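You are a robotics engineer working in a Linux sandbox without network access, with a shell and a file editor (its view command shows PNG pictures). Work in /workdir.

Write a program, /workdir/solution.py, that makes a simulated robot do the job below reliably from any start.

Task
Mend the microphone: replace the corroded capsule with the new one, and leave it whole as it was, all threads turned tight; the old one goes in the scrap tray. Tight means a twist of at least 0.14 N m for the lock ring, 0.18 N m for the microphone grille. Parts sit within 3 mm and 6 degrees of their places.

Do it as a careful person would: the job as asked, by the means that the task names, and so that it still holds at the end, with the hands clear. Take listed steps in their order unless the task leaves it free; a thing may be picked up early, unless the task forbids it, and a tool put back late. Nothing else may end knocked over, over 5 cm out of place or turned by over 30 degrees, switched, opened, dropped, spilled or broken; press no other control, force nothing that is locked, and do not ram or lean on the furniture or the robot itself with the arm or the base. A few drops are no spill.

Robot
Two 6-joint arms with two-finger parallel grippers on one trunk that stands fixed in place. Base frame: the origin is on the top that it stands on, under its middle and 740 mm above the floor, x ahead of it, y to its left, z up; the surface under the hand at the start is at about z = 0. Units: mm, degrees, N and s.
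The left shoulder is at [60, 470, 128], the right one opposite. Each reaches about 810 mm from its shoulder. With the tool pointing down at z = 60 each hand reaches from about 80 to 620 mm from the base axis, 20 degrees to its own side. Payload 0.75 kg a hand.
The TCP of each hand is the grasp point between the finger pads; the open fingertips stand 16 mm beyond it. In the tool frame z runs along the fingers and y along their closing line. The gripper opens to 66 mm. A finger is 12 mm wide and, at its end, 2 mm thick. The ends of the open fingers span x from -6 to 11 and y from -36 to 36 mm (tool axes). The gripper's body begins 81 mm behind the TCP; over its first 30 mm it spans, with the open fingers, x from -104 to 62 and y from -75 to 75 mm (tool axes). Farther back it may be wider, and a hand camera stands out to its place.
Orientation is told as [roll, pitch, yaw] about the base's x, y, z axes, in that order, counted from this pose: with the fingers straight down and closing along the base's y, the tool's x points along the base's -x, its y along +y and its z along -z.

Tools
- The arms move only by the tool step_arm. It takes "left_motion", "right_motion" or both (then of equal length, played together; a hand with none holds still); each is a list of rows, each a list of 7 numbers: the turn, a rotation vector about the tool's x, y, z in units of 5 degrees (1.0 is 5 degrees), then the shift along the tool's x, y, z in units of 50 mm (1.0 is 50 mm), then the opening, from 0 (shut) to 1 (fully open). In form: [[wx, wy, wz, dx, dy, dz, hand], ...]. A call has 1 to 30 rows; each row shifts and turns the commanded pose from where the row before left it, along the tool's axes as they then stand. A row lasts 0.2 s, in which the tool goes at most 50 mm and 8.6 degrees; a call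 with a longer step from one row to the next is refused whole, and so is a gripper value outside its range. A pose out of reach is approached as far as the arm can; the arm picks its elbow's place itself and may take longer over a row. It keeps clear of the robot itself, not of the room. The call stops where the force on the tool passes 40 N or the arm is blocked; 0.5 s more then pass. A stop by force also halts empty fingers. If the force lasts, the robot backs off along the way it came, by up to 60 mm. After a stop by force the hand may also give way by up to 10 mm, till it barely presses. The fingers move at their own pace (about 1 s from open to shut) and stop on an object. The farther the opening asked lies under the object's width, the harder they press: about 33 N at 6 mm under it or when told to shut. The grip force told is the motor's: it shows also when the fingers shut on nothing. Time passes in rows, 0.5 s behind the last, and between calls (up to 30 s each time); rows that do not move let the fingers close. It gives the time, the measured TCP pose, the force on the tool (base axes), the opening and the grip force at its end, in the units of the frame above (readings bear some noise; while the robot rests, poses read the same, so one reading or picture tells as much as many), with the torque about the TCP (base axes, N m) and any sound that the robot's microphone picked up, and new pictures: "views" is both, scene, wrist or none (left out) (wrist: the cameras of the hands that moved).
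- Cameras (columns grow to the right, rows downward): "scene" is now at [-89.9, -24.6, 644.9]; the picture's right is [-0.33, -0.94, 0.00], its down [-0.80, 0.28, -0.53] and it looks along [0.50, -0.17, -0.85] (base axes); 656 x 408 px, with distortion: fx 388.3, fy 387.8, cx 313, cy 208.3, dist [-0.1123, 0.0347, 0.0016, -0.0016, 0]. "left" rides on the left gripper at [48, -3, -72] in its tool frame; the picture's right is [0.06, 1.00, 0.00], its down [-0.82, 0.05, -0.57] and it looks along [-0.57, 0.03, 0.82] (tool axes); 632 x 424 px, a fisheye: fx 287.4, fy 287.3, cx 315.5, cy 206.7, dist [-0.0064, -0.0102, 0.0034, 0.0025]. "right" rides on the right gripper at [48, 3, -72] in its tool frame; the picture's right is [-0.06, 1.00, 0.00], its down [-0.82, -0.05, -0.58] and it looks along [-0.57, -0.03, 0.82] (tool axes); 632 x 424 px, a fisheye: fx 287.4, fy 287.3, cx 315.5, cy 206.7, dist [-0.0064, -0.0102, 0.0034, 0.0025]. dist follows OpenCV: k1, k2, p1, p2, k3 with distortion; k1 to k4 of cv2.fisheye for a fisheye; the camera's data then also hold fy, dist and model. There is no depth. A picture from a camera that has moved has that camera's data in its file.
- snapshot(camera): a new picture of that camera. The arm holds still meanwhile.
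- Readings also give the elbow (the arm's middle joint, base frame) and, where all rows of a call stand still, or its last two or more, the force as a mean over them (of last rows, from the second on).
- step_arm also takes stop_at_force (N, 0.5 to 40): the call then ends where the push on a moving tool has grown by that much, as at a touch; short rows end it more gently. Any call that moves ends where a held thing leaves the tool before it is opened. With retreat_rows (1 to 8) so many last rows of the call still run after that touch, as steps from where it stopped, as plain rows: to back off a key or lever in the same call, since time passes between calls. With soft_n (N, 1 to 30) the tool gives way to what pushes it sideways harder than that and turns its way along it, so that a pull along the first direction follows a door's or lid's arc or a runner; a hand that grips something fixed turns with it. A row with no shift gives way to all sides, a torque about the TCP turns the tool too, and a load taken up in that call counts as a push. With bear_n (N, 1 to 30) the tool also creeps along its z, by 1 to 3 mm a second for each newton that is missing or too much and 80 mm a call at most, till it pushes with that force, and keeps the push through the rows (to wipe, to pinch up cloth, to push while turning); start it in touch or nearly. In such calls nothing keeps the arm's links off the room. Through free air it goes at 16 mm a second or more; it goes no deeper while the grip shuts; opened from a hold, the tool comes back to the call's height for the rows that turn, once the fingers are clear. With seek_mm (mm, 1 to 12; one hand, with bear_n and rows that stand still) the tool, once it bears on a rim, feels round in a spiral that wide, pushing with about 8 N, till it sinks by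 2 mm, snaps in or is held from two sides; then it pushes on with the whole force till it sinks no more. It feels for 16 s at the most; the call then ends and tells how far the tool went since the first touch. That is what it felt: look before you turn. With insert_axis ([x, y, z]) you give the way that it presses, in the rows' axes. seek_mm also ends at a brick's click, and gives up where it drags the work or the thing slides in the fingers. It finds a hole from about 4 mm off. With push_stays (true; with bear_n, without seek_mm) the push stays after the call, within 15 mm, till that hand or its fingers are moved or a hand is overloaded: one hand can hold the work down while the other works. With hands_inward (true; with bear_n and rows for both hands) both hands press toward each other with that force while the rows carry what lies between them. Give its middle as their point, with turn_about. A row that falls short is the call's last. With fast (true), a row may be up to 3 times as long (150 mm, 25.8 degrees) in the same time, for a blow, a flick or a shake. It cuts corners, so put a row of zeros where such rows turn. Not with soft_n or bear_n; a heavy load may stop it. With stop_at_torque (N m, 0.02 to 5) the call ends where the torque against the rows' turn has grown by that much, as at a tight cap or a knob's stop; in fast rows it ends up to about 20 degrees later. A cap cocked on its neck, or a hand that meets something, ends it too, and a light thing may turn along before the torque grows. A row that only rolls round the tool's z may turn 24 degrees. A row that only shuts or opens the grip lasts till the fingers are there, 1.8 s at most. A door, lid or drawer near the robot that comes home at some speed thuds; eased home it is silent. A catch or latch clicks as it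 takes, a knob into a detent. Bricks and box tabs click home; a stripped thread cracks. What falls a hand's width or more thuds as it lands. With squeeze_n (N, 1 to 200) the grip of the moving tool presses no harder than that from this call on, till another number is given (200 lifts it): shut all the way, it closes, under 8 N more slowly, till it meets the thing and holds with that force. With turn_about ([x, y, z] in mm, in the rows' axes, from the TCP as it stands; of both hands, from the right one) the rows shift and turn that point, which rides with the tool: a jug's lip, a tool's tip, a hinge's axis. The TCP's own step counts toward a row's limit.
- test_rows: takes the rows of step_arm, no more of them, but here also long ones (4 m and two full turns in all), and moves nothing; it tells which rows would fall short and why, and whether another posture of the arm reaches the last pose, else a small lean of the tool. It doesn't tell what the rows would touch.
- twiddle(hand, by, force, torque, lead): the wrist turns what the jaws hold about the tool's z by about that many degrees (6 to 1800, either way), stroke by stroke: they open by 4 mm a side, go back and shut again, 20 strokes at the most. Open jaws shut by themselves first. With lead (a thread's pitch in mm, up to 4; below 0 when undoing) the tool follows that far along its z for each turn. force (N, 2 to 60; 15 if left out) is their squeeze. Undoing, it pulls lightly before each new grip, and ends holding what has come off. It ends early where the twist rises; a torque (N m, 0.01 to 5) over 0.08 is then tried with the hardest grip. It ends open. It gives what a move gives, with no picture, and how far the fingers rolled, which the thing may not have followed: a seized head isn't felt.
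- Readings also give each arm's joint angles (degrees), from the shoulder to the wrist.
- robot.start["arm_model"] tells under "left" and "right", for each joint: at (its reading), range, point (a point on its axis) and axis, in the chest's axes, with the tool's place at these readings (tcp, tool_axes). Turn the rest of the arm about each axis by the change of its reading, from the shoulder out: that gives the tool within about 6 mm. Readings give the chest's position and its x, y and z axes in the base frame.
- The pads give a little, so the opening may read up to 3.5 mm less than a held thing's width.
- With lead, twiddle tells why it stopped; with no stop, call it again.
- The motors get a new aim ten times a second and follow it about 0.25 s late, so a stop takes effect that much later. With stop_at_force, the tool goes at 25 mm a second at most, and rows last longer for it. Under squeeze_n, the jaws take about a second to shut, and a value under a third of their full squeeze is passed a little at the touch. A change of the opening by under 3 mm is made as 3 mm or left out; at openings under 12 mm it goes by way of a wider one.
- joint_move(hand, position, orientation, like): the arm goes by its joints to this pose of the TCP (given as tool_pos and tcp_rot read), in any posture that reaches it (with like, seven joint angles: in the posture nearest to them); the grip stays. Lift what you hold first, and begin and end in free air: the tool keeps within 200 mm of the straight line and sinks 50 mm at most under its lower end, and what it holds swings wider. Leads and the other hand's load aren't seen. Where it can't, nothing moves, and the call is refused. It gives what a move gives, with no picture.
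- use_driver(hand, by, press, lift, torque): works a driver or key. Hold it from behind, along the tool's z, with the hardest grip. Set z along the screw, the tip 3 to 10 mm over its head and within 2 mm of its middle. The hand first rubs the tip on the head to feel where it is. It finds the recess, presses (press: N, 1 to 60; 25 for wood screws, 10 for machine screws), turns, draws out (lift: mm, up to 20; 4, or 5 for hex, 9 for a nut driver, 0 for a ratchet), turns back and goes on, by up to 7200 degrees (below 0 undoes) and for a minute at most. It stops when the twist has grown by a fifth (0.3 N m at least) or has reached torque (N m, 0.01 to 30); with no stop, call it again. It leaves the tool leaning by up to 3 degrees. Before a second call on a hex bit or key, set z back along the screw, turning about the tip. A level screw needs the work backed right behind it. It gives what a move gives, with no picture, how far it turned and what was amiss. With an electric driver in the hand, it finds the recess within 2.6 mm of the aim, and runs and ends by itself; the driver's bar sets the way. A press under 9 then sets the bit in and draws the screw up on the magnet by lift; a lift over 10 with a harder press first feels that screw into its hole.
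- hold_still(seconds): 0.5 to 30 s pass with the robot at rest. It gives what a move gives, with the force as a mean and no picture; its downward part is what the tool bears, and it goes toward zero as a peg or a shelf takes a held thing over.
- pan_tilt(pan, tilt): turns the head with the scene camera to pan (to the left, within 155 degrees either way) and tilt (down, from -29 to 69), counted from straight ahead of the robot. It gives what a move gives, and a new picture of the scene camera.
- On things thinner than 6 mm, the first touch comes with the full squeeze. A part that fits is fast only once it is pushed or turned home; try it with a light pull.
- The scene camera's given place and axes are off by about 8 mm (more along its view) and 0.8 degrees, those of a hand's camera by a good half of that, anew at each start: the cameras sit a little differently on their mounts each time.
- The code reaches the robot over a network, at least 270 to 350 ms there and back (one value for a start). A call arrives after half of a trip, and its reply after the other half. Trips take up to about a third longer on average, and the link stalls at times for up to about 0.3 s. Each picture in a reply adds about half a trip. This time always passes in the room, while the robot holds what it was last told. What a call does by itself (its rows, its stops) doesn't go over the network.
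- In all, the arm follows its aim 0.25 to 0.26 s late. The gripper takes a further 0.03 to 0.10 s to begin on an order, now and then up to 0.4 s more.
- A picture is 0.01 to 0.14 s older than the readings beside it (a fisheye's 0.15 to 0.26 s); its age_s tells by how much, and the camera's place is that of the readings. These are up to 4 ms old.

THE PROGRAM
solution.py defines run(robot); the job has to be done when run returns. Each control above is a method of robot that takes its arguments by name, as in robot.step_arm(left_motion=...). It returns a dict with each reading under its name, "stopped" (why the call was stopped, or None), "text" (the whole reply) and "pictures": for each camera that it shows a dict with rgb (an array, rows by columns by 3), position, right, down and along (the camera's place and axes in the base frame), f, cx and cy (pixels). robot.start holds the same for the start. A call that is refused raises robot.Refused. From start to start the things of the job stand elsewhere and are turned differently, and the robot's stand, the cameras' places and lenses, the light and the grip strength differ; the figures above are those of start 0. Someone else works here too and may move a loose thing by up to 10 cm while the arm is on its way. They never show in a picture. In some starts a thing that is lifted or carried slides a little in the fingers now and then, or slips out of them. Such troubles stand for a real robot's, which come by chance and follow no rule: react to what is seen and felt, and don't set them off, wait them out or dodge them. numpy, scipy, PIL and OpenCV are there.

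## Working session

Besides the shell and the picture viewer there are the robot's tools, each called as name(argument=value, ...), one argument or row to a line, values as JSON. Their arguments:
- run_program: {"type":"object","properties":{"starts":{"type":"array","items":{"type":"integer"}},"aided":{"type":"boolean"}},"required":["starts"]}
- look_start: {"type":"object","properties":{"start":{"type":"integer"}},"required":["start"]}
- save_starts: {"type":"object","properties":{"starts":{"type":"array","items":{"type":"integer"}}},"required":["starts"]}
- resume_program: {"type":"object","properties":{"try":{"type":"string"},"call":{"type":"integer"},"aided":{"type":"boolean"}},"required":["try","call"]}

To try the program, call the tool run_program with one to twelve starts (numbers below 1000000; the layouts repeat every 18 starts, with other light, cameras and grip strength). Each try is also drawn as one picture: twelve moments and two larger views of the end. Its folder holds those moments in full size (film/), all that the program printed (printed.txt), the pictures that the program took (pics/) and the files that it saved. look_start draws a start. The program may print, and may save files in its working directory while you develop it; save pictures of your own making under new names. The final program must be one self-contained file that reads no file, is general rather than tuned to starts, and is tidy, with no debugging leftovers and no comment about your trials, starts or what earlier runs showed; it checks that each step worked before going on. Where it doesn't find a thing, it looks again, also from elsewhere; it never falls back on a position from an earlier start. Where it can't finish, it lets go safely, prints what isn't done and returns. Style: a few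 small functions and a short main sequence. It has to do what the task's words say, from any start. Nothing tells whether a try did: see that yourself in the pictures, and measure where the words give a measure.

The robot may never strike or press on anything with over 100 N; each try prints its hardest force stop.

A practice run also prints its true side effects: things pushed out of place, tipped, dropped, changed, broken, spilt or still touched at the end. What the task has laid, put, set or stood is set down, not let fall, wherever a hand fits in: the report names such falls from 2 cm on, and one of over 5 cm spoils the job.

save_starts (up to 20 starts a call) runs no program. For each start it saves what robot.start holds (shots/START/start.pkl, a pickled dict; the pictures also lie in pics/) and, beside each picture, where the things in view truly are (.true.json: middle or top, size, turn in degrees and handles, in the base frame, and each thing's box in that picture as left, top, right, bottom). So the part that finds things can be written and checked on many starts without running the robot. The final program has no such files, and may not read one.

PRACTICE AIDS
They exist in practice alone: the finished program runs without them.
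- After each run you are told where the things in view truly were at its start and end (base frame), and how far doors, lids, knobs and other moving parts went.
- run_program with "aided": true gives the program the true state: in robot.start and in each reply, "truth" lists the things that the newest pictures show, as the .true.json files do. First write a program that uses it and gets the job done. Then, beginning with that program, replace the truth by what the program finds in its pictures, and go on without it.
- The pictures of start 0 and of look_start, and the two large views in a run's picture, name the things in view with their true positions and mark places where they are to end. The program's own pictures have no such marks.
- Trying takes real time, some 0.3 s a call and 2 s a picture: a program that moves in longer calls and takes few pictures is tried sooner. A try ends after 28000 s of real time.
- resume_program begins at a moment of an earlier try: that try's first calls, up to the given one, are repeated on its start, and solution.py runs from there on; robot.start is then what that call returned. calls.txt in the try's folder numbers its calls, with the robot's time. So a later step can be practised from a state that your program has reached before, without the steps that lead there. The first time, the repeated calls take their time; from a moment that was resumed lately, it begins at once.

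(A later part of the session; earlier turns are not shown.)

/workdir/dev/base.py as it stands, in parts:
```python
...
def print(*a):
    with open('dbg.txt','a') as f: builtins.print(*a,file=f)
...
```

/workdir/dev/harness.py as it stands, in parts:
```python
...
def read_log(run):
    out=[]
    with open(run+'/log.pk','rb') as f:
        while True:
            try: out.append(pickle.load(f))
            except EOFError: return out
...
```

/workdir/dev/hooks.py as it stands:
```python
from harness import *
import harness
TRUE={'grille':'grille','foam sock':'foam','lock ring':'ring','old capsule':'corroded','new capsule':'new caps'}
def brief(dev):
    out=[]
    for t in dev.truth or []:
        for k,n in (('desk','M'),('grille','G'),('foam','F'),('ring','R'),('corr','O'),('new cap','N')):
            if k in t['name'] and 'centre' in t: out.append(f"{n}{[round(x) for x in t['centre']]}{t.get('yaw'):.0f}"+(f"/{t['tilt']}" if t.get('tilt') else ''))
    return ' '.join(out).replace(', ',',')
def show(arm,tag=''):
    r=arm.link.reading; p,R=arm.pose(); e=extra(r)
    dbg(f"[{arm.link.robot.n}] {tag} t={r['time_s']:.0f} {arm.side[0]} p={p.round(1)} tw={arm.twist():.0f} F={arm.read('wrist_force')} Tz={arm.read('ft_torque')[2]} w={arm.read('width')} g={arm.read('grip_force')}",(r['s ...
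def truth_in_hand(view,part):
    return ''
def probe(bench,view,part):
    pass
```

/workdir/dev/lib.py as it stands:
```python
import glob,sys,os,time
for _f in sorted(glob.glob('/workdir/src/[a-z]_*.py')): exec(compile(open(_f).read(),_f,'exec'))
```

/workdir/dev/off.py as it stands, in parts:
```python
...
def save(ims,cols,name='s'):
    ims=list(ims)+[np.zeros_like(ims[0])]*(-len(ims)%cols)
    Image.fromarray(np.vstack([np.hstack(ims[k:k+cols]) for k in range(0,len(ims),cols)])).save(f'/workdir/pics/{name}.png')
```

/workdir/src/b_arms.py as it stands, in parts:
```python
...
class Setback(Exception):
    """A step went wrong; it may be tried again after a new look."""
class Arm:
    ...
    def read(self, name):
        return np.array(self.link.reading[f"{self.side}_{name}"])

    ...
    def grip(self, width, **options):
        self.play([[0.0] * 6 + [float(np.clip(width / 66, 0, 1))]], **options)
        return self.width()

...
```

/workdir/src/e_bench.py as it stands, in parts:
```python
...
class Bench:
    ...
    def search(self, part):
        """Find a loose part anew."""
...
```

View /workdir/pics/s.png

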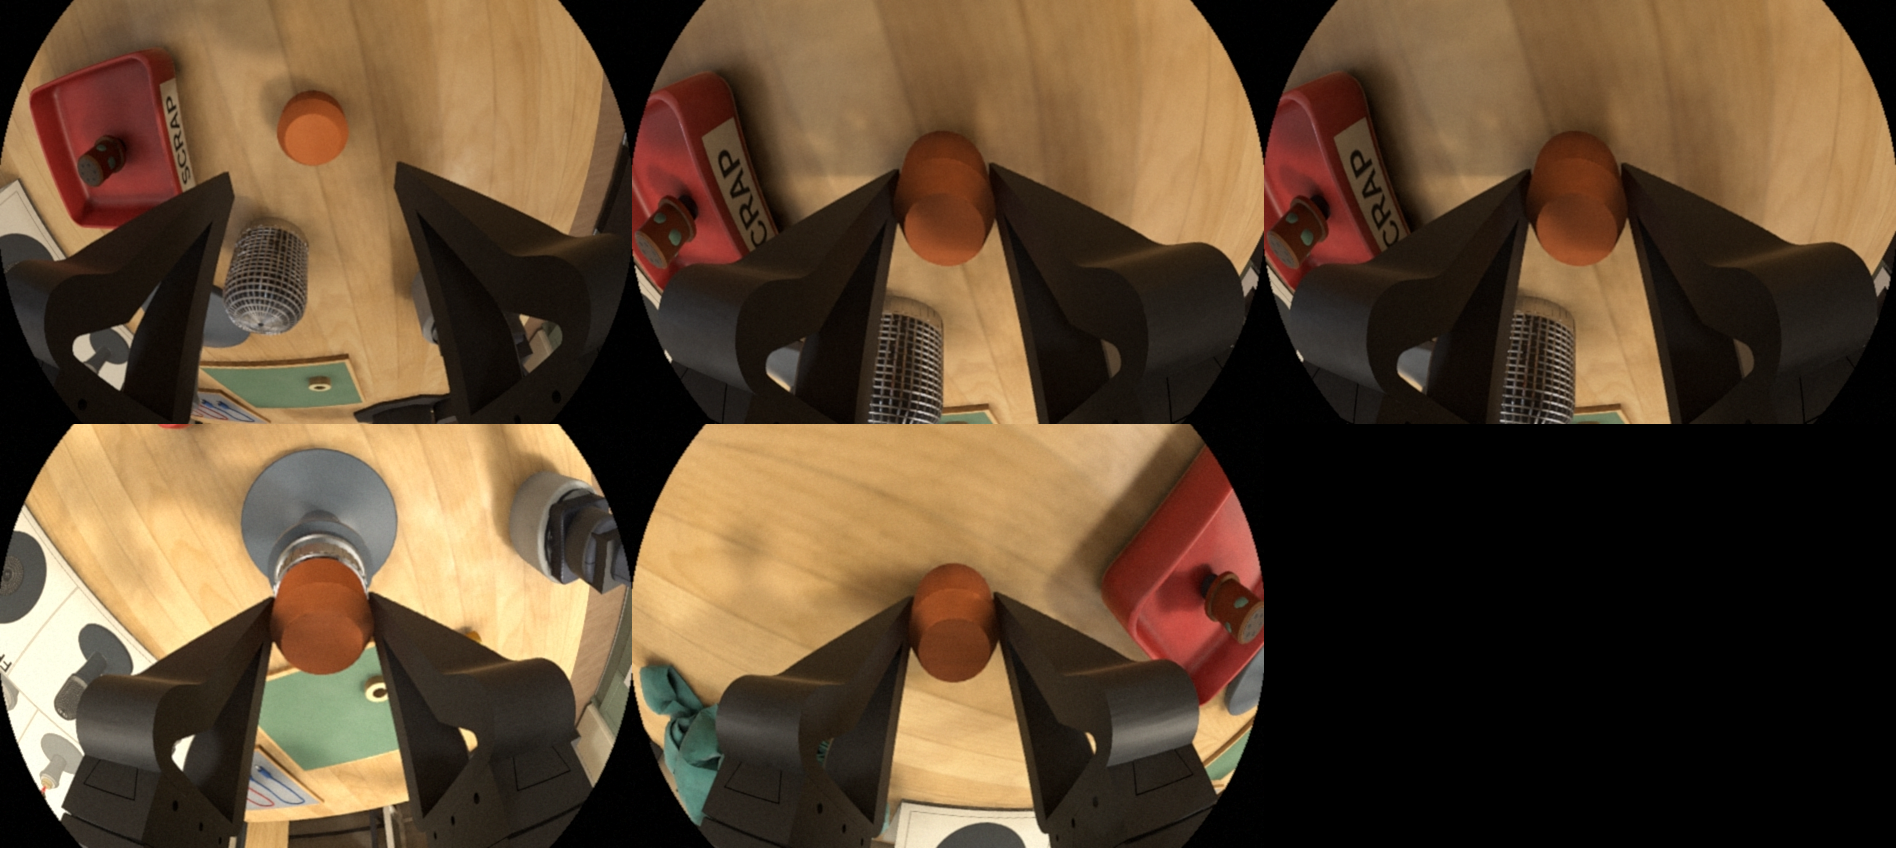

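```bash
cd /workdir; awk '/CARRY foam/{n++} n<2' runs/024_start2/dbg.txt | sed -E 's/^      \[([0-9]+)\] [0-9a-z_]+ (M[^ ]*).*/      \1 \2/' | grep -v 'in hand\|probe\|edges\|blob' | cut -c1-170 | head -230
```

```text
calibration (np.float64(0.2122982685700603), 5909)
fixtures [176.  12.   0.] 0.9137153 [ 228. -184.    0.] 0.83792776
CARRY grille left 0 [176.  12. 100.] [0. 0. 1.] -> [120. 148.   0.] [0. 0. 1.]
      21 M[176,15,60]-108
   mic [175.47  13.34] moved [-0.53  1.34] 0.72
      29 M[176,15,60]-108
   mic [174.23  13.24] moved [-1.24 -0.1 ] 0.77
[32] closed on grille t=74 l p=[174.2  13.5 134.5] tw=-152 F=[ 1.3 -0.3 -3. ] Tz=-0.02 w=51.3 g=18.6  
[34] unscrewed t=80 l p=[174.2  13.6 135.5] tw=166 F=[ 0.6 -0.8 -0.1] Tz=-0.05 w=51.6 g=8.1  
      37 M[175,15,60]-108
   mic [174.12  13.14] moved [-0.11 -0.1 ] 0.71
[43] closed on grille t=94 l p=[175.3  11.6 133.2] tw=-163 F=[ 0.5 -6.1  0. ] Tz=0.02 w=51.6 g=6.5  
[44] unscrewed t=99 l p=[174.   12.5 134. ] tw=165 F=[ 0.8 -1.6 -3.6] Tz=-0.03 w=51.6 g=7.6  
      47 M[175,15,60]-108
   mic [174.03  13.23] moved [-0.09  0.09] 0.71
[53] closed on grille t=114 l p=[173.7  14.1 137. ] tw=-164 F=[ 1.1 -4.3  0.3] Tz=0.0 w=51.6 g=7.1  
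[54] unscrewed t=119 l p=[174.6  12.3 138. ] tw=165 F=[ 0.6 -6.4 -0.8] Tz=-0.07 w=50.0 g=6.9  
      57 M[176,15,60]-107
   mic [174.59  13.43] moved [0.55 0.2 ] 0.71
[60] closed on grille t=130 l p=[174.4  13.4 139.8] tw=-163 F=[-1.2  2.   0.4] Tz=0.01 w=50.0 g=7.1  
[61] unscrewed t=135 l p=[175.1  13.1 141.1] tw=166 F=[-1.8  4.6 -0.4] Tz=-0.01 w=50.0 g=6.5  
[62] closed on grille t=136 l p=[175.1  13.1 141.2] tw=166 F=[-2.   5.9 -0.1] Tz=-0.03 w=49.7 g=18.3  
      64 M[176,15,60]-107
[64] pulled, foot at -1.2 t=139 l p=[174.5  12.9 155.6] tw=166 F=[-0.2 -1.1 -3.4] Tz=0.03 w=49.7 g=18.3  
      65 M[176,15,60]-107
      72 M[176,15,60]-107
[73] entry t=154 l p=[119.6 148.5  48.3] tw=42 F=[ 0.2 -2.   2. ] Tz=-0.01 w=49.7 g=18.9  
[75] down False t=156 l p=[119.1 147.   40.5] tw=41 F=[-2.7  2.7 19.3] Tz=0.03 w=50.0 g=19.3  
[75] put t=156 l p=[119.1 147.   40.5] tw=41 F=[-2.7  2.7 19.3] Tz=0.03 w=50.0 g=19.3  
      78 M[176,15,60]-107
   part grille likeness 0.58 [120.  146.6   0. ] [0. 0. 1.] moved [ 0.  -1.4]
CARRY foam sock left 0 [174.59  13.43 126.  ] [0. 0. 1.] -> [300.  208.    8.5] [0. 0. 1.]
      81 M[176,15,60]-107
   mic [175.76  13.8 ] moved [1.17 0.37] 0.8
[86] closed on foam sock t=174 l p=[176.   12.9 150.4] tw=-3 F=[-0.5 -0.7  3.8] Tz=0.0 w=33.8 g=2.6  
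      87 M[176,15,60]-107
      93 M[176,15,60]-107
[94] entry t=186 l p=[300.7 205.2  44.6] tw=-0 F=[ 1.6 -0.8  2.7] Tz=0.02 w=33.5 g=2.2  
[95] down True t=187 l p=[299.9 206.4  34.2] tw=-1 F=[0.1 0.  2.9] Tz=0.02 w=33.5 g=2.2  
[96] put t=188 l p=[300.7 206.3  32.6] tw=-1 F=[ 0.3 -0.7  5. ] Tz=-0.05 w=33.5 g=2.2  
      99 M[176,15,60]-107
   part foam sock likeness 0.87 [300.  206.6   8.5] [0. 0. 1.] moved [ 0.  -1.4]
CARRY lock ring left 0 [175.76  13.8  111.5 ] [0. 0. 1.] -> [232.  256.    8.5] [0. 0. 1.]
      103 M[176,15,60]-107
   mic [175.61  13.46] moved [-0.15 -0.34] 0.82
      110 M[176,15,60]-107
   mic [174.47  13.28] moved [-1.14 -0.18] 0.71
[113] closed on lock ring t=213 l p=[174.   13.6 130.1] tw=-137 F=[-0.1 -1.1 -3.3] Tz=-0.04 w=35.4 g=24.0  
[115] unscrewed t=219 l p=[174.5  13.7 130.9] tw=167 F=[ 1.3 -5.  -0.4] Tz=-0.04 w=35.6 g=7.8  
      118 M[176,15,60]-107
   mic [174.48  13.29] moved [0.02 0.01] 0.72
[119] closed on lock ring t=228 l p=[174.3  13.5 132.5] tw=-148 F=[ 1.5 -3.6  0.5] Tz=0.0 w=35.9 g=6.5  
[120] unscrewed t=232 l p=[174.5  13.8 133.2] tw=165 F=[ 1.  -1.7  0. ] Tz=-0.01 w=35.9 g=6.8  
      123 M[176,15,60]-107
   mic [174.56  13.31] moved [0.07 0.01] 0.74
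[124] closed on lock ring t=241 l p=[174.6  13.2 133.9] tw=-149 F=[ 0.7 -2.8  0.3] Tz=0.07 w=35.9 g=7.0  
[125] unscrewed t=246 l p=[174.6  13.4 134.5] tw=165 F=[ 0.5 -2.9  1.6] Tz=-0.04 w=35.6 g=5.8  
      128 M[176,15,60]-107
   mic [174.49  13.25] moved [-0.07 -0.05] 0.76
[132] closed on lock ring t=259 l p=[174.4  13.4 133.8] tw=-149 F=[0.1 0.4 3.6] Tz=0.01 w=35.6 g=7.0  
[133] unscrewed t=264 l p=[174.7  13.  133.9] tw=165 F=[ 0.1 -2.2  6. ] Tz=-0.03 w=35.6 g=6.0  
[134] closed on lock ring t=265 l p=[174.6  12.9 133.8] tw=166 F=[ 1.  -3.8  5.6] Tz=-0.06 w=35.1 g=23.1  
      136 M[176,15,60]-107
[136] pulled, foot at -1.3 t=269 l p=[174.6  13.4 144.5] tw=166 F=[ 0.4  0.8 -3.8] Tz=0.0 w=35.1 g=22.9  
      137 M[176,15,60]-107
      143 M[176,15,60]-107
[144] entry t=283 l p=[231.5 256.6  37.8] tw=3 F=[ 1.  -0.2  1.5] Tz=0.0 w=35.1 g=22.8  
[145] down True t=284 l p=[231.1 256.2  29.7] tw=3 F=[-2.7  2.5 10.6] Tz=0.0 w=35.1 g=22.7  
[146] put t=285 l p=[231.3 255.9  29.4] tw=3 F=[-3.9  3.7 20.2] Tz=0.02 w=35.1 g=23.3  
      149 M[176,15,60]-107
   part lock ring likeness 1.1 [234.8 254.6   8.5] [0. 0. 1.] moved [ 2.8 -1.4]
CARRY old capsule right 0 [174.49  13.25 109.  ] [0. 0. 1.] -> [ 228. -184.    4.] [0. 0. 1.]
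      153 M[176,15,60]-107
   mic [174.95  13.84] moved [0.45 0.59] 0.92
[158] closed on old capsule t=305 r p=[174.5  13.3 146.5] tw=2 F=[1.  4.2 0.4] Tz=-0.03 w=20.8 g=18.4  
      159 M[176,15,60]-107
      165 M[176,15,60]-107
[166] entry t=317 r p=[ 227.2 -182.4   51.8] tw=-2 F=[0.2 0.9 2.5] Tz=0.0 w=20.5 g=18.5  
[167] down True t=318 r p=[ 227.7 -183.1   45.4] tw=-2 F=[-0.3 -0.1  9.8] Tz=-0.03 w=20.5 g=18.7  
[168] put t=319 r p=[ 229.  -181.    44.6] tw=-1 F=[ 1.2  1.4 15.3] Tz=-0.03 w=20.8 g=19.0  
      171 M[176,15,60]-107
   part old capsule likeness 0.39 [ 228.  -181.2    4. ] [0. 0. 1.] moved [0.  2.8]
      176 M[176,15,60]-107
      180 M[176,15,60]-107
      184 M[176,15,60]-107
   inspect new capsule [224. 172.   0.] -> 0.51 [224.  168.    8.5] [0. 0. 1.]
CARRY new capsule left 0 [224.  168.    8.5] [0. 0. 1.] -> [174.95  13.84 109.  ] [0. 0. 1.]
      188 M[176,15,60]-107
   part new capsule likeness 0.51 [225.4 168.    8.5] [0. 0. 1.] moved [1.4 0. ]
[193] closed on new capsule t=366 l p=[225.6 168.5  44.2] tw=3 F=[ 1.3 -2.5  0.3] Tz=0.03 w=20.8 g=18.7  
      194 M[176,15,60]-107
      197 M[176,15,60]-107
   mic [175.35  13.53] moved [ 0.4  -0.31] 0.89
[203] entry t=379 l p=[175.6  14.  159.8] tw=-2 F=[ 2.1 -7.4  2.1] Tz=-0.05 w=20.8 g=18.2  
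[205] down True t=382 l p=[174.8  13.6 149.1] tw=-2 F=[ 0.7 -0.9  2.3] Tz=-0.05 w=20.8 g=18.8  
[206] put t=383 l p=[175.   13.5 144.5] tw=-2 F=[-0.2 -2.   2.6] Tz=0.03 w=20.8 g=18.5  
      209 M[176,15,60]-107
   mic [175.72  13.48] moved [ 0.37 -0.05] 0.91
CARRY lock ring left 0 [232.35 255.55   8.5 ] [0. 0. 1.] -> [175.72  13.48 114.7 ] [0. 0. 1.]
      212 M[176,15,60]-107
   part lock ring likeness 1.13 [232.35 255.55   8.5 ] [0. 0. 1.] moved [0. 0.]
[216] closed on lock ring t=398 l p=[231.5 257.8  26.8] tw=3 F=[ 0.2 -2.4  4.5] Tz=-0.08 w=34.8 g=23.0  
      217 M[176,15,60]-107
      220 M[176,15,60]-107
   mic [175.78  13.53] moved [0.07 0.05] 0.83
[222] entry t=408 l p=[175.7  13.6 167.4] tw=-2 F=[  3.  -10.1   0.7] Tz=0.01 w=34.8 g=24.3  
[225] down False t=412 l p=[175.2  13.3 149.8] tw=-2 F=[ 1.2 -6.2 10. ] Tz=0.01 w=34.8 g=23.9  
      226 M[176,15,60]-107
SETBACK the lock ring doesn't go on
[226] setback t=413 l p=[174.9  14.7 147.2] tw=-2 F=[-0.1 -1.3  2.4] Tz=0.02 w=34.8 g=24.3  
      227 M[176,15,60]-107
fixtures [176.  12.   0.] 0.70459497 [ 228. -184.    0.] 0.8444536
CARRY lock ring left 0 [231.96 257.59   8.5 ] [0. 0. 1.] -> [176.   12.  114.7] [0. 0. 1.]
      239 M[176,15,60]-107
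   mic [175.71  13.5 ] moved [-0.29  1.5 ] 0.82
[245] entry t=447 l p=[175.1  14.2 169. ] tw=-2 F=[-2.   5.1 -3.2] Tz=0.01 w=34.6 g=24.0  
[249] down True t=452 l p=[175.9  13.9 134.6] tw=-2 F=[ 1.  -2.1  2.5] Tz=0.02 w=34.6 g=23.8  
[250] put t=454 l p=[174.7  13.6 132.1] tw=-2 F=[ 1.4 -8.3  3.3] Tz=0.0 w=34.6 g=24.2  
      254 M[176,16,60]-107
   mic [174.72  14.71] moved [-0.99  1.21] 0.74
[259] closed on lock ring t=467 l p=[175.7  15.8 131.6] tw=132 F=[ 0.2 -2.7 -0.7] Tz=0.01 w=35.1 g=6.9  
[260] screwed t=473 l p=[169.8  16.2 131.5] tw=-161 F=[-1.6  3.3  0.2] Tz=0.09 w=35.1 g=6.5  
      263 M[172,17,60]-112
   mic [170.68  15.44] moved [-4.04  0.73] 0.73
[266] closed on lock ring t=484 l p=[170.9  15.4 133.1] tw=153 F=[ 1.2 -1.6 -0.2] Tz=-0.02 w=35.4 g=7.0  
[267] screwed t=491 l p=[169.8  15.2 132.8] tw=-161 F=[ 2.  -5.8  0.3] Tz=0.06 w=35.4 g=6.6  
      270 M[171,17,60]-112
   mic [170.01  15.53] moved [-0.67  0.09] 0.73
[274] closed on lock ring t=503 l p=[170.6  15.6 131.1] tw=152 F=[-0.2  0.5  1.7] Tz=0.03 w=35.4 g=6.9  
[275] screwed t=510 l p=[169.8  15.5 129.4] tw=-161 F=[-0.9  3.   2.8] Tz=0.04 w=35.1 g=7.1  
      278 M[171,17,60]-112
   mic [169.88  15.57] moved [-0.13  0.05] 0.72
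[280] closed on lock ring t=520 l p=[170.4  15.6 130.3] tw=153 F=[ 0.8 -3.4  0.6] Tz=-0.04 w=35.4 g=6.4  
[281] screwed t=528 l p=[168.    9.4 134.9] tw=-162 F=[-0.1  0.3 -1. ] Tz=-0.02 w=20.8 g=6.1 stopped in row 27 (left hand): the held thing left the tool; 
[282] closed on lock ring t=529 l p=[178.8   9.5 136.2] tw=-161 F=[ 1.4  1.7 -2.1] Tz=0.02 w=0.0 g=18.3 stopped in row 1 (left hand): the held thing left the tool;  
SETBACK the fingers missed the lock ring
[282] setback t=529 l p=[178.8   9.5 136.2] tw=-161 F=[ 1.4  1.7 -2.1] Tz=0.02 w=0.0 g=18.3 stopped in row 1 (left hand): the held thing left the tool;  
      283 M[164,24,63]-116/3
fixtures [160.  12.   0.] 0.8903372 [ 228. -184.    0.] 0.82233584
CARRY lock ring left 0 [160.   12.  111.5] [0. 0. 1.] -> [160.   12.  114.7] [0. 0. 1.]
      296 M[162,15,60]-124
   mic [161.24  13.05] moved [1.24 1.05] 0.83
      303 M[162,15,60]-124
   mic [160.39  12.45] moved [-0.84 -0.6 ] 0.72
[308] closed on lock ring t=577 l p=[160.4  12.9 130.4] tw=-136 F=[-1.8  4.8 -0.7] Tz=0.12 w=37.0 g=23.7  
[310] unscrewed t=583 l p=[160.5  11.6 131.2] tw=166 F=[ 0.8 -2.3 -0.7] Tz=-0.07 w=35.4 g=8.3  
      313 M[162,15,60]-124
   mic [160.3   12.71] moved [-0.09  0.26] 0.64
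[314] closed on lock ring t=592 l p=[160.7  12.5 132. ] tw=-149 F=[-0.1 -2.7 -0.4] Tz=0.06 w=35.4 g=7.1  
[315] unscrewed t=596 l p=[160.4  12.6 132.6] tw=166 F=[-0.6  1.6  0.8] Tz=0.0 w=35.4 g=6.3  
      318 M[162,15,60]-124
   mic [160.07  12.68] moved [-0.24 -0.03] 0.65
[323] closed on lock ring t=609 l p=[160.5  12.9 132.8] tw=-148 F=[ 1.5 -4.1  6.5] Tz=0.0 w=35.4 g=7.0  
[324] unscrewed t=614 l p=[160.6  13.  133.3] tw=165 F=[ 2.  -2.   3.5] Tz=-0.04 w=35.4 g=6.5  
      327 M[162,15,60]-124
   mic [160.32  12.85] moved [0.25 0.17] 0.69
[331] closed on lock ring t=626 l p=[160.   13.2 134. ] tw=-149 F=[-0.3  3.3  0.4] Tz=-0.01 w=35.4 g=6.2  
[332] unscrewed t=631 l p=[160.5  12.9 134.4] tw=165 F=[ 0.3 -1.9  3. ] Tz=-0.01 w=35.4 g=6.8  
[333] closed on lock ring t=633 l p=[160.5  12.9 134.4] tw=166 F=[ 0.  -1.3  1.3] Tz=-0.01 w=35.1 g=23.3  
      335 M[162,15,60]-124
[335] pulled, foot at -1.4 t=636 l p=[160.9  13.  145.6] tw=166 F=[ 0.1 -1.4 -4.9] Tz=0.0 w=35.1 g=23.1  
      336 M[162,15,60]-124
      341 M[162,15,60]-124
   mic [161.28  12.96] moved [0.96 0.11] 0.82
[342] entry t=649 l p=[160.9  13.1 169.4] tw=-1 F=[  2.3 -10.    0.9] Tz=-0.02 w=35.1 g=23.7  
[346] down False t=654 l p=[161.6  12.  139.8] tw=-1 F=[ 0.6 -2.5 12.8] Tz=0.01 w=35.1 g=23.4  
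      347 M[162,15,60]-124
SETBACK the lock ring doesn't go on
[347] setback t=655 l p=[161.6  11.9 139.8] tw=-1 F=[-0.4 -2.  11.7] Tz=-0.02 w=35.1 g=22.9  
      348 M[162,15,60]-124
fixtures [160.  12.   0.] 0.7763528 [ 228. -184.    0.] 0.84375644
CARRY lock ring left 0 [161.24  13.05 111.5 ] [0. 0. 1.] -> [160.   12.  114.7] [0. 0. 1.]
      362 M[162,15,60]-124
   mic [161.18  13.16] moved [1.18 1.16] 0.8
[365] entry t=688 l p=[161.   13.1 168. ] tw=-1 F=[-0.2 -3.4 -2.3] Tz=0.02 w=35.1 g=22.9  
[368] down False t=692 l p=[161.4  12.9 147.5] tw=-1 F=[ 0.1 -3.   9.2] Tz=0.01 w=35.1 g=23.1  
      369 M[162,15,60]-124
SETBACK the lock ring doesn't go on
[369] setback t=693 l p=[161.4  12.9 147.5] tw=-1 F=[ 0.3 -2.5  8.2] Tz=0.0 w=35.1 g=23.0  
      370 M[162,15,60]-124
fixtures [160.  12.   0.] 0.8134266 [ 228. -184.    0.] 0.84217185
CARRY lock ring left 0 [161.24  13.05 111.5 ] [0. 0. 1.] -> [160.   12.  114.7] [0. 0. 1.]
      382 M[162,15,60]-124
   mic [161.26  13.25] moved [1.26 1.25] 0.82
[386] entry t=726 l p=[161.   13.7 170. ] tw=-1 F=[ 0.3  1.5 -1.8] Tz=0.0 w=35.1 g=22.9  
[390] down False t=730 l p=[161.4  13.2 141.5] tw=-1 F=[ 0.5 -0.2 14.1] Tz=-0.05 w=35.1 g=23.6  
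      391 M[162,14,60]-124
SETBACK the lock ring doesn't go on
[391] setback t=732 l p=[161.6  13.1 141.4] tw=-1 F=[ 0.6 -1.  13. ] Tz=-0.02 w=35.1 g=23.2  
      392 M[162,14,60]-124
fixtures [160.  12.   0.] 0.8148273 [ 228. -184.    0.] 0.83669454
CARRY lock ring left 0 [161.24  13.05 111.5 ] [0. 0. 1.] -> [160.   12.  114.7] [0. 0. 1.]
      406 M[162,14,60]-124
   mic [161.3  13.3] moved [1.3 1.3] 0.8
[409] entry t=765 l p=[161.4  13.1 169.2] tw=-1 F=[ 1.1 -0.8 -3.7] Tz=0.01 w=35.1 g=23.2  
[413] down False t=770 l p=[160.7  12.9 138.5] tw=-1 F=[-1.2 -2.5 10.8] Tz=0.0 w=35.1 g=23.0  
      414 M[162,14,60]-124
SETBACK the lock ring doesn't go on
[414] setback t=771 l p=[160.7  12.9 138.5] tw=-1 F=[-0.8 -1.6 10.9] Tz=0.01 w=34.8 g=23.9  
      415 M[162,14,60]-124
fixtures [160.  20.   0.] 0.7508701 [ 228. -184.    0.] 0.8419588
CARRY lock ring left 0 [161.24  13.05 111.5 ] [0. 0. 1.] -> [160.   20.  114.7] [0. 0. 1.]
      427 M[160,25,60]-124
   mic [160.18  23.42] moved [0.18 3.42] 0.8
[433] entry t=806 l p=[159.6  23.  168.6] tw=-1 F=[ 1.2 -7.6  1.3] Tz=0.01 w=35.1 g=23.3  
[437] down True t=811 l p=[159.6  23.  138. ] tw=-1 F=[0.5 0.1 7.6] Tz=0.0 w=35.1 g=23.3  
[438] put t=812 l p=[159.6  23.  138. ] tw=-1 F=[-1.6  0.8 15.7] Tz=0.02 w=35.1 g=23.4  
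      442 M[160,25,60]-124
   mic [159.31  23.58] moved [-0.87  0.17] 0.73
[447] closed on lock ring t=826 l p=[159.4  23.6 135.1] tw=134 F=[-0.9  3.1  0. ] Tz=-0.03 w=35.4 g=7.4  
[448] screwed t=832 l p=[159.   23.3 134.7] tw=-162 F=[-0.6 -2.2  5. ] Tz=0.07 w=35.4 g=7.3  
      451 M[160,25,60]-124
   mic [159.2   23.65] moved [-0.12  0.06] 0.75
[453] closed on lock ring t=843 l p=[159.8  23.8 131. ] tw=152 F=[-0.1 -1.6  0.1] Tz=0.07 w=35.1 g=6.7  
[454] screwed t=849 l p=[156.6  24.7 130.3] tw=-162 F=[ 1.6 -4.7  2.9] Tz=-0.02 w=35.1 g=6.3  
      457 M[158,26,60]-127
   mic [156.89  24.61] moved [-2.3   0.97] 0.74
[460] closed on lock ring t=860 l p=[157.2  24.5 132.1] tw=152 F=[-0.7  3.3 -1.5] Tz=0.03 w=35.4 g=6.7  
[461] screwed t=867 l p=[156.   24.6 132. ] tw=-162 F=[-0.2  0.9 -0.4] Tz=0.01 w=35.4 g=6.2  
      464 M[157,26,60]-128
   mic [156.12  24.83] moved [-0.78  0.22] 0.74
[470] closed on lock ring t=881 l p=[156.9  25.5 129.7] tw=153 F=[-0.3 -1.7  0.5] Tz=-0.01 w=35.4 g=6.8  
[471] screwed t=886 l p=[157.8  25.9 128.3] tw=-68 F=[0.7 0.7 1.1] Tz=-0.05 w=36.5 g=7.0 stopped in row 20 (left hand): the torque grew by the amount 
[472] closed on lock ring t=888 l p=[157.8  26.1 128.2] tw=-68 F=[ 0.8 -1.1  0.8] Tz=-0.02 w=35.6 g=22.6  
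[473] tighten 0.27 t=888 l p=[157.8  26.1 128.2] tw=-68 F=[ 0.5 -2.   1.5] Tz=0.25 w=35.6 g=21.9  
[474] tighten 0.31 t=890 l p=[157.8  26.  128.2] tw=-71 F=[-0.4  2.5 -0.6] Tz=0.29 w=35.6 g=22.6  
[475] tighten 0.26 t=891 l p=[157.8  25.9 128.2] tw=-74 F=[-0.9  2.5 -0.4] Tz=0.24 w=35.6 g=22.1  
[476] tighten 0.36 t=892 l p=[158.6  26.3 128.2] tw=-77 F=[0.2 2.3 0.1] Tz=0.34 w=35.9 g=22.6  
      479 M[156,26,60]-129
   mic [155.79  23.78] moved [-0.32 -1.05] 0.77
```

```bash
cd /workdir; cat > dev/drift.py <<'E'
# prints the log lines around each change of the microphone's true pose
import sys,re
for run in sys.argv[1:]:
    L=open(f'/workdir/runs/{run}/dbg.txt').read().split('\n'); last=None; since=[]; print('==',run)
    for l in L:
        m=re.search(r' M\[(-?\d+),(-?\d+),(\d+)\](-?\d+)(/\d+)?',l)
        if m:
            cur=[int(m.group(i)) for i in (1,2,4)]
            if last is None: first=cur
            if last and (abs(cur[0]-last[0])+abs(cur[1]-last[1])>2 or abs(cur[2]-last[2])>1):
                for s in since[-5:]: print('   ',s[:150])
                print('  MOVED',[a-b for a,b in zip(cur,last)],m.group(5) or '')
            last=cur; since=[]
        elif l.startswith(('[','   mic','SETB')): since.append(l)
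    if last: print(' total',[a-b for a,b in zip(last,first)])
E
python3 dev/drift.py 024_start0 024_start1 024_start4
```

```text
== 024_start0
       mic [272.26  -5.65] moved [ 0.32 -0.65] 0.69
    [35] closed on grille t=75 r p=[271.9  -6.5 134.7] tw=-145 F=[3.5 4.9 0.4] Tz=-0.02 w=50.9 g=18.8  
    [37] unscrewed t=81 r p=[268.3  -5.8 135.6] tw=166 F=[2.1 3.7 4.3] Tz=-0.06 w=51.3 g=6.8  
  MOVED [-3, 0, 3] 
       mic [269.05  -5.37] moved [-3.21  0.27] 0.71
    [42] closed on grille t=92 r p=[268.7  -7.1 134.5] tw=-164 F=[-0.7 -2.   0.1] Tz=-0.02 w=51.3 g=8.3  
    [43] unscrewed t=97 r p=[266.3  -5.6 135.4] tw=166 F=[-0.3 -0.2  1.3] Tz=-0.06 w=50.9 g=7.7  
  MOVED [-2, 0, 2] 
       mic [266.86  -5.31] moved [-0.09 -0.07] 0.73
    [130] closed on lock ring t=249 r p=[267.3  -7.  132.1] tw=-149 F=[-1.2 -1.7 -0.5] Tz=-0.01 w=35.3 g=8.3  
    [131] unscrewed t=254 r p=[261.   -6.4 132.8] tw=166 F=[-4.1 -4.9  2.6] Tz=-0.03 w=35.3 g=8.6  
  MOVED [-5, 0, 5] 
       mic [260.4   -6.03] moved [ 0.44 -0.67] 0.72
    [295] closed on lock ring t=548 r p=[259.2  -6.5 129.7] tw=153 F=[ 0.4 -0.1 -0.4] Tz=0.02 w=35.0 g=9.3  
    [296] screwed t=554 r p=[262.9 -10.6 129.6] tw=-161 F=[ 0.1 -2.   0.1] Tz=0.03 w=35.0 g=8.9  
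  MOVED [2, -4, -5] 
 total [-9, -4, 6]
== 024_start1
       mic [211.49  48.41] moved [-1.5  -0.42] 0.74
    [107] closed on lock ring t=207 l p=[213.9  48.8 131.2] tw=-133 F=[ 1.6 -3.1  0.3] Tz=0.05 w=37.0 g=22.0  
    [109] unscrewed t=213 l p=[211.   46.7 133.4] tw=166 F=[ 1.  -1.7 -6. ] Tz=-0.05 w=35.3 g=7.6  
  MOVED [-1, -1, 2] 
       mic [211.17  49.23] moved [-0.13 -0.2 ] 0.7
    [245] closed on lock ring t=462 l p=[211.8  49.9 129.7] tw=152 F=[ 0.2 -3.6  0.1] Tz=0.05 w=35.0 g=8.7  
    [246] screwed t=468 l p=[207.7  49.7 129.2] tw=-161 F=[ 1.1 -2.7  4.4] Tz=0.04 w=35.0 g=8.7  
  MOVED [-4, 0, -3] 
    [253] closed on lock ring t=481 l p=[208.4  51.2 129.7] tw=153 F=[ 3.2 -9.2  0.4] Tz=0.01 w=35.0 g=8.1  
    [254] screwed t=485 l p=[204.6  50.6 129.4] tw=-15 F=[0.2 1.5 0.4] Tz=-0.14 w=35.3 g=5.0 stopped in row 16 (left hand): the torque grew by the amount 
    [255] closed on lock ring t=486 l p=[204.6  50.6 129.4] tw=-15 F=[0.4 2.6 1.6] Tz=-0.11 w=34.6 g=25.0  
    [256] tighten 0.21 t=487 l p=[204.6  50.5 129.4] tw=-15 F=[ 0.8 -2.9  4.3] Tz=0.23 w=34.6 g=24.4  
    [257] tighten 0.40 t=488 l p=[204.5  50.1 129.4] tw=-17 F=[-0.3 -2.7  2.1] Tz=0.42 w=34.6 g=24.3  
  MOVED [-4, 5, -14] 
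 total [-8, 5, -14]
== 024_start4
       mic [210.99 -61.84] moved [ 0.56 -0.15] 0.76
    [32] closed on grille t=76 r p=[211.  -62.1 132. ] tw=-148 F=[ 3.1  9.5 -0.4] Tz=-0.02 w=49.9 g=18.0  
    [34] unscrewed t=82 r p=[208.8 -62.7 132.9] tw=166 F=[ 0.8  4.  -0.3] Tz=-0.03 w=50.4 g=7.8  
  MOVED [-2, 0, 2] 
       mic [209.99 -63.43] moved [ 0.85 -0.85] 0.75
    [284] closed on lock ring t=518 r p=[210.5 -62.2 133.9] tw=153 F=[2.  4.8 0.4] Tz=0.02 w=35.2 g=8.8  
    [285] screwed t=524 r p=[208.5 -61.3 133.3] tw=-162 F=[0.2 2.  0.1] Tz=0.02 w=35.2 g=9.2  
  MOVED [-1, 1, -2] 
    [294] closed on lock ring t=538 r p=[207.7 -62.6 128.4] tw=153 F=[ 1.1  2.  -0.3] Tz=0.0 w=35.2 g=7.9  
    [295] screwed t=542 r p=[209.1 -63.  128. ] tw=-16 F=[-1.  -3.4  1. ] Tz=-0.06 w=35.9 g=5.6 stopped in row 16 (right hand): the torque grew by the amo
    [296] closed on lock ring t=543 r p=[209.1 -63.  128. ] tw=-16 F=[-0.2 -1.4  1.3] Tz=-0.04 w=35.0 g=24.4  
    [297] tighten 0.30 t=544 r p=[209.1 -63.  128. ] tw=-16 F=[ 1.1 -0.4 -1.5] Tz=0.32 w=35.0 g=24.4  
    [298] tighten 0.55 t=545 r p=[208.7 -62.9 128. ] tw=-17 F=[ 1.5 -0.9  0.2] Tz=0.57 w=35.0 g=24.0  
  MOVED [0, -1, -3] 
 total [-2, -1, -4]
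```

```bash
cd /workdir; grep 'in hand lock\|doesn\|^\[.*down' runs/024_start2/dbg.txt | cut -c1-170; grep '^      \[\(226\|254\|263\|278\|283\|296\|341\|347\|369\|391\|414\|427\|442\)\]' runs/024_start2/dbg.txt | cut -c1-200; python3 - <<'E'
import sys; sys.path.insert(0,'dev')
from off import *
log=read_log('runs/024_start2'); ims=[]
for i in (220,226,278,283,347,369,391,414,442):
    for c,p in log[i][2]['pictures'].items(): ims.append(cv2.resize(np.array(Image.open(p['file']).convert('RGB'))[20:300,170:470],None,fx=1.8,fy=1.8,interpolation=cv2.INTER_CUBIC))
save(ims,3)
print(log[281][2]['text'][:600])
E
```

```text
[75] down False t=156 l p=[119.1 147.   40.5] tw=41 F=[-2.7  2.7 19.3] Tz=0.03 w=50.0 g=19.3  
[95] down True t=187 l p=[299.9 206.4  34.2] tw=-1 F=[0.1 0.  2.9] Tz=0.02 w=33.5 g=2.2  
   in hand lock ring 0.68 shift [-0.52  0.75  0.81] pitch -0.4 ('true-tcp', array([  1.55,   1.83, -12.33]), 0)
   in hand lock ring 0.69 shift [-0.88  0.82  2.33] pitch -1.3 ('true-tcp', array([  0.65,   2.04, -12.85]), 2)
[145] down True t=284 l p=[231.1 256.2  29.7] tw=3 F=[-2.7  2.5 10.6] Tz=0.0 w=35.1 g=22.7  
[167] down True t=318 r p=[ 227.7 -183.1   45.4] tw=-2 F=[-0.3 -0.1  9.8] Tz=-0.03 w=20.5 g=18.7  
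[205] down True t=382 l p=[174.8  13.6 149.1] tw=-2 F=[ 0.7 -0.9  2.3] Tz=-0.05 w=20.8 g=18.8  
   in hand lock ring 0.66 shift [-0.13  0.7  -0.46] pitch -2.9 ('true-tcp', array([  0.47,   1.1 , -10.76]), 0)
   in hand lock ring 0.85 shift [-0.07  0.77 -0.53] pitch -0.7 ('true-tcp', array([ 1.71,  2.07, -9.53]), 0)
[225] down False t=412 l p=[175.2  13.3 149.8] tw=-2 F=[ 1.2 -6.2 10. ] Tz=0.01 w=34.8 g=23.9  
SETBACK the lock ring doesn't go on
   in hand lock ring 0.81 shift [0.15 0.81 0.27] pitch -0.4 ('true-tcp', array([  1.11,   2.55, -10.41]), 0)
[249] down True t=452 l p=[175.9  13.9 134.6] tw=-2 F=[ 1.  -2.1  2.5] Tz=0.02 w=34.6 g=23.8  
   in hand lock ring 0.82 shift [0.17 0.82 1.14] pitch 0.3 ('true-tcp', array([  1.17,   0.96, -12.22]), 1)
   in hand lock ring 0.82 shift [-0.53  0.79  1.96] pitch -1.0 ('true-tcp', array([  1.66,   2.18, -12.22]), 0)
[346] down False t=654 l p=[161.6  12.  139.8] tw=-1 F=[ 0.6 -2.5 12.8] Tz=0.01 w=35.1 g=23.4  
SETBACK the lock ring doesn't go on
   in hand lock ring 0.88 shift [0.77 0.84 5.44] pitch 7.5 ('true-tcp', array([  0.96,   2.47, -15.02]), 8)
[368] down False t=692 l p=[161.4  12.9 147.5] tw=-1 F=[ 0.1 -3.   9.2] Tz=0.01 w=35.1 g=23.1  
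SETBACK the lock ring doesn't go on
   in hand lock ring 0.88 shift [0.57 0.84 5.45] pitch 6.9 ('true-tcp', array([  1.24,   2.02, -15.27]), 8)
[390] down False t=730 l p=[161.4  13.2 141.5] tw=-1 F=[ 0.5 -0.2 14.1] Tz=-0.05 w=35.1 g=23.6  
SETBACK the lock ring doesn't go on
   in hand lock ring 0.81 shift [-0.11  0.82  7.39] pitch 5.6 ('true-tcp', array([  1.86,   1.87, -17.49]), 7)
[413] down False t=770 l p=[160.7  12.9 138.5] tw=-1 F=[-1.2 -2.5 10.8] Tz=0.0 w=35.1 g=23.0  
SETBACK the lock ring doesn't go on
   in hand lock ring 0.45 shift [-2.66  0.86  3.  ] pitch -7.1 ('true-tcp', array([  1.42,   2.88, -17.77]), 11)
[437] down True t=811 l p=[159.6  23.  138. ] tw=-1 F=[0.5 0.1 7.6] Tz=0.0 w=35.1 g=23.3  
      [226] 265_left M[176,15,60]-107 N[176,16,127]-112 F[300,210,24]-74 R[176,16,138]-103/1 G[119,149,34]-25 O[230,-180,22]-130
      [254] 295_left M[176,16,60]-107 N[176,16,127]-113 F[300,210,24]-74 R[176,16,122]-102 G[119,149,34]-25 O[230,-180,22]-130
      [263] 305_left M[172,17,60]-112 N[172,16,127]-117 F[300,210,24]-74 R[172,17,121]-37 G[119,149,34]-25 O[230,-180,22]-130
      [278] 321_left M[171,17,60]-112 N[171,16,127]-118 F[300,210,24]-74 R[171,17,120]54 G[119,149,34]-25 O[230,-180,22]-130
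      [283] 327_left M[164,24,63]-116/3 N[163,26,130]-121/3 F[300,210,24]-74 R[163,26,121]-170/3 G[119,149,34]-25 O[230,-180,22]-130
      [296] 341_left M[162,15,60]-124 N[162,14,127]-128 F[300,210,24]-74 R[162,15,119]-178 G[119,149,34]-25 O[230,-180,22]-130
      [341] 388_left M[162,15,60]-124 N[162,14,127]-128 F[300,210,24]-74 R[163,14,190]167 G[119,149,34]-25 O[230,-180,22]-130
      [347] 395_left M[162,15,60]-124 N[162,14,127]-128 F[300,210,24]-74 R[163,14,127]167 G[119,149,34]-25 O[230,-180,22]-130
      [369] 418_left M[162,15,60]-124 N[162,15,127]-131 F[300,210,24]-74 R[162,15,132]168/7 G[119,149,34]-25 O[230,-180,22]-130
      [391] 441_left M[162,14,60]-124 N[162,15,127]-133 F[300,210,24]-74 R[163,15,127]168/1 G[119,149,34]-25 O[230,-180,22]-130
      [414] 465_left M[162,14,60]-124 N[162,15,127]-136 F[300,210,24]-74 R[162,14,122]168 G[119,149,34]-25 O[230,-180,22]-130
      [427] 478_left M[160,25,60]-124 N[161,24,127]-135 F[300,210,24]-74 R[161,22,184]168/11 G[119,149,34]-25 O[230,-180,22]-130
      [442] 494_left M[160,25,60]-124 N[161,25,127]-136 F[300,210,24]-74 R[160,24,122]168 G[119,149,34]-25 O[230,-180,22]-130
time_s: 527.7
left_tool_pos: [170.4, 9.4, 132.4]
left_tcp_rot: [-0.9, 1.9, 120.8]
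left_wrist_force: [-0.1, 0.3, -1.0]
left_ft_torque: [0.12, -0.07, -0.02]
left_width: 20.8
left_grip_force: 6.1
left_joint angles: [77.1, 23.1, 0.0, 76.3, -1.5, 79.1, -161.8]
left_elbow: [97.9, 302.1, 381.1]
right_tool_pos: [230.8, -327.7, 261.1]
right_tcp_rot: [0.8, -1.3, 68.2]
right_wrist_force: [0.3, 0.6, 0.7]
right_ft_torque: [0.01, -0.02, -0.01]
right_width: 40.5
right_grip_force: 0.0
right_joint angles: [38.6, -26.0, 0.0, 108.9, 1.4, 96.4, -29.5]
right_elbow: [-1.1, -518.0, 424.1]
left joints allow a turn ab
```

View /workdir/pics/s.png

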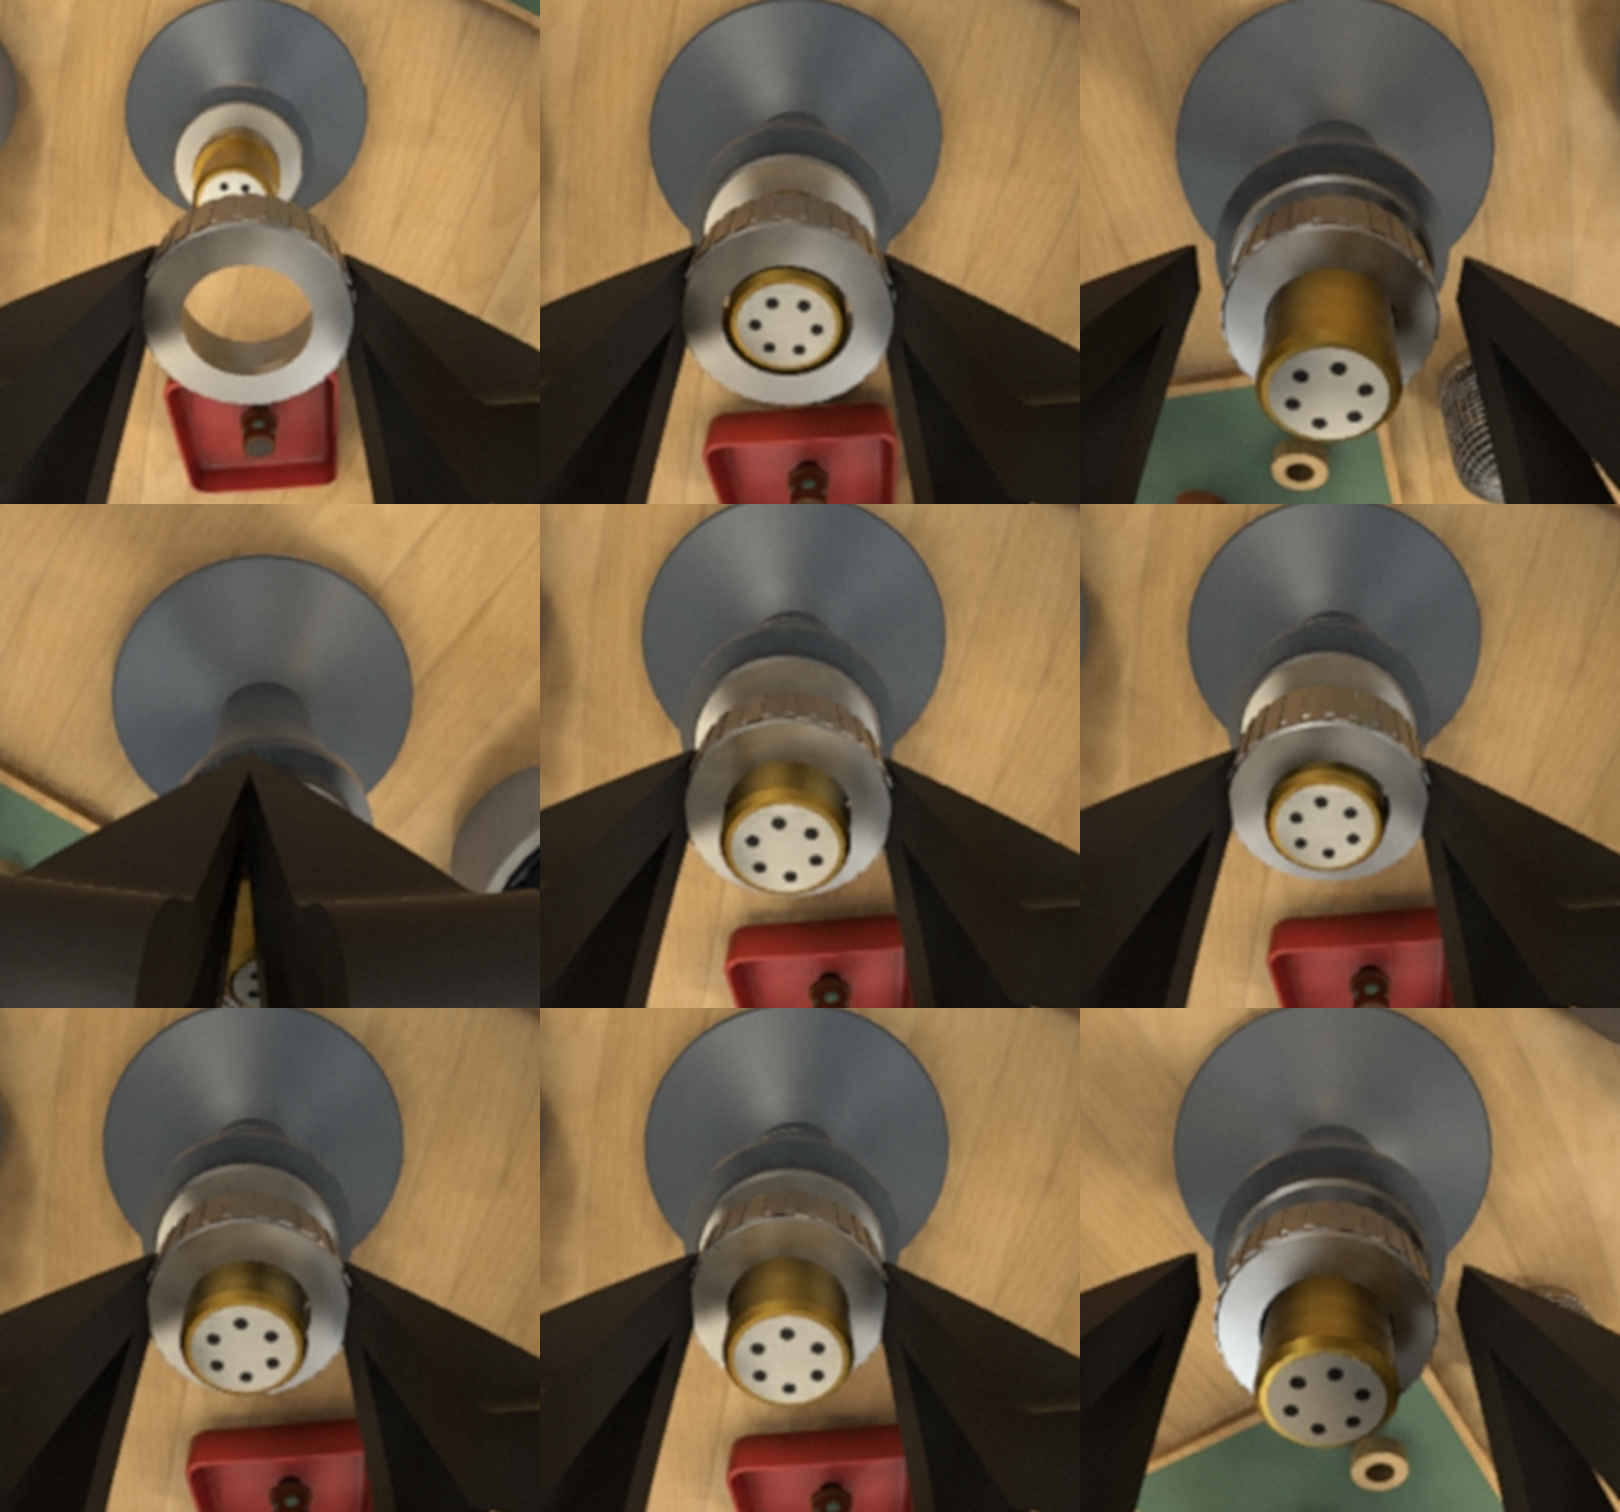

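```bash
cd /workdir; cat > solution.py <<'E'
import sys; sys.path.insert(0,'/workdir/dev')
import live
from live import *
def close_on(arm, part, squeeze):
    loose = part.name == 'foam sock' and not part.mounted
    width = arm.grip(32.5 if loose else 0, squeeze_n=20 if loose else squeeze)
    show(arm, 'closed on ' + part.name)
    if not -3.5 < width - part.width < 5:
        raise Setback(f"the fingers missed the {part.name}")
    return width
live.close_on=close_on
def run(robot): live.run(robot,'024_start4',309)
E
```

```text
(no output)
```

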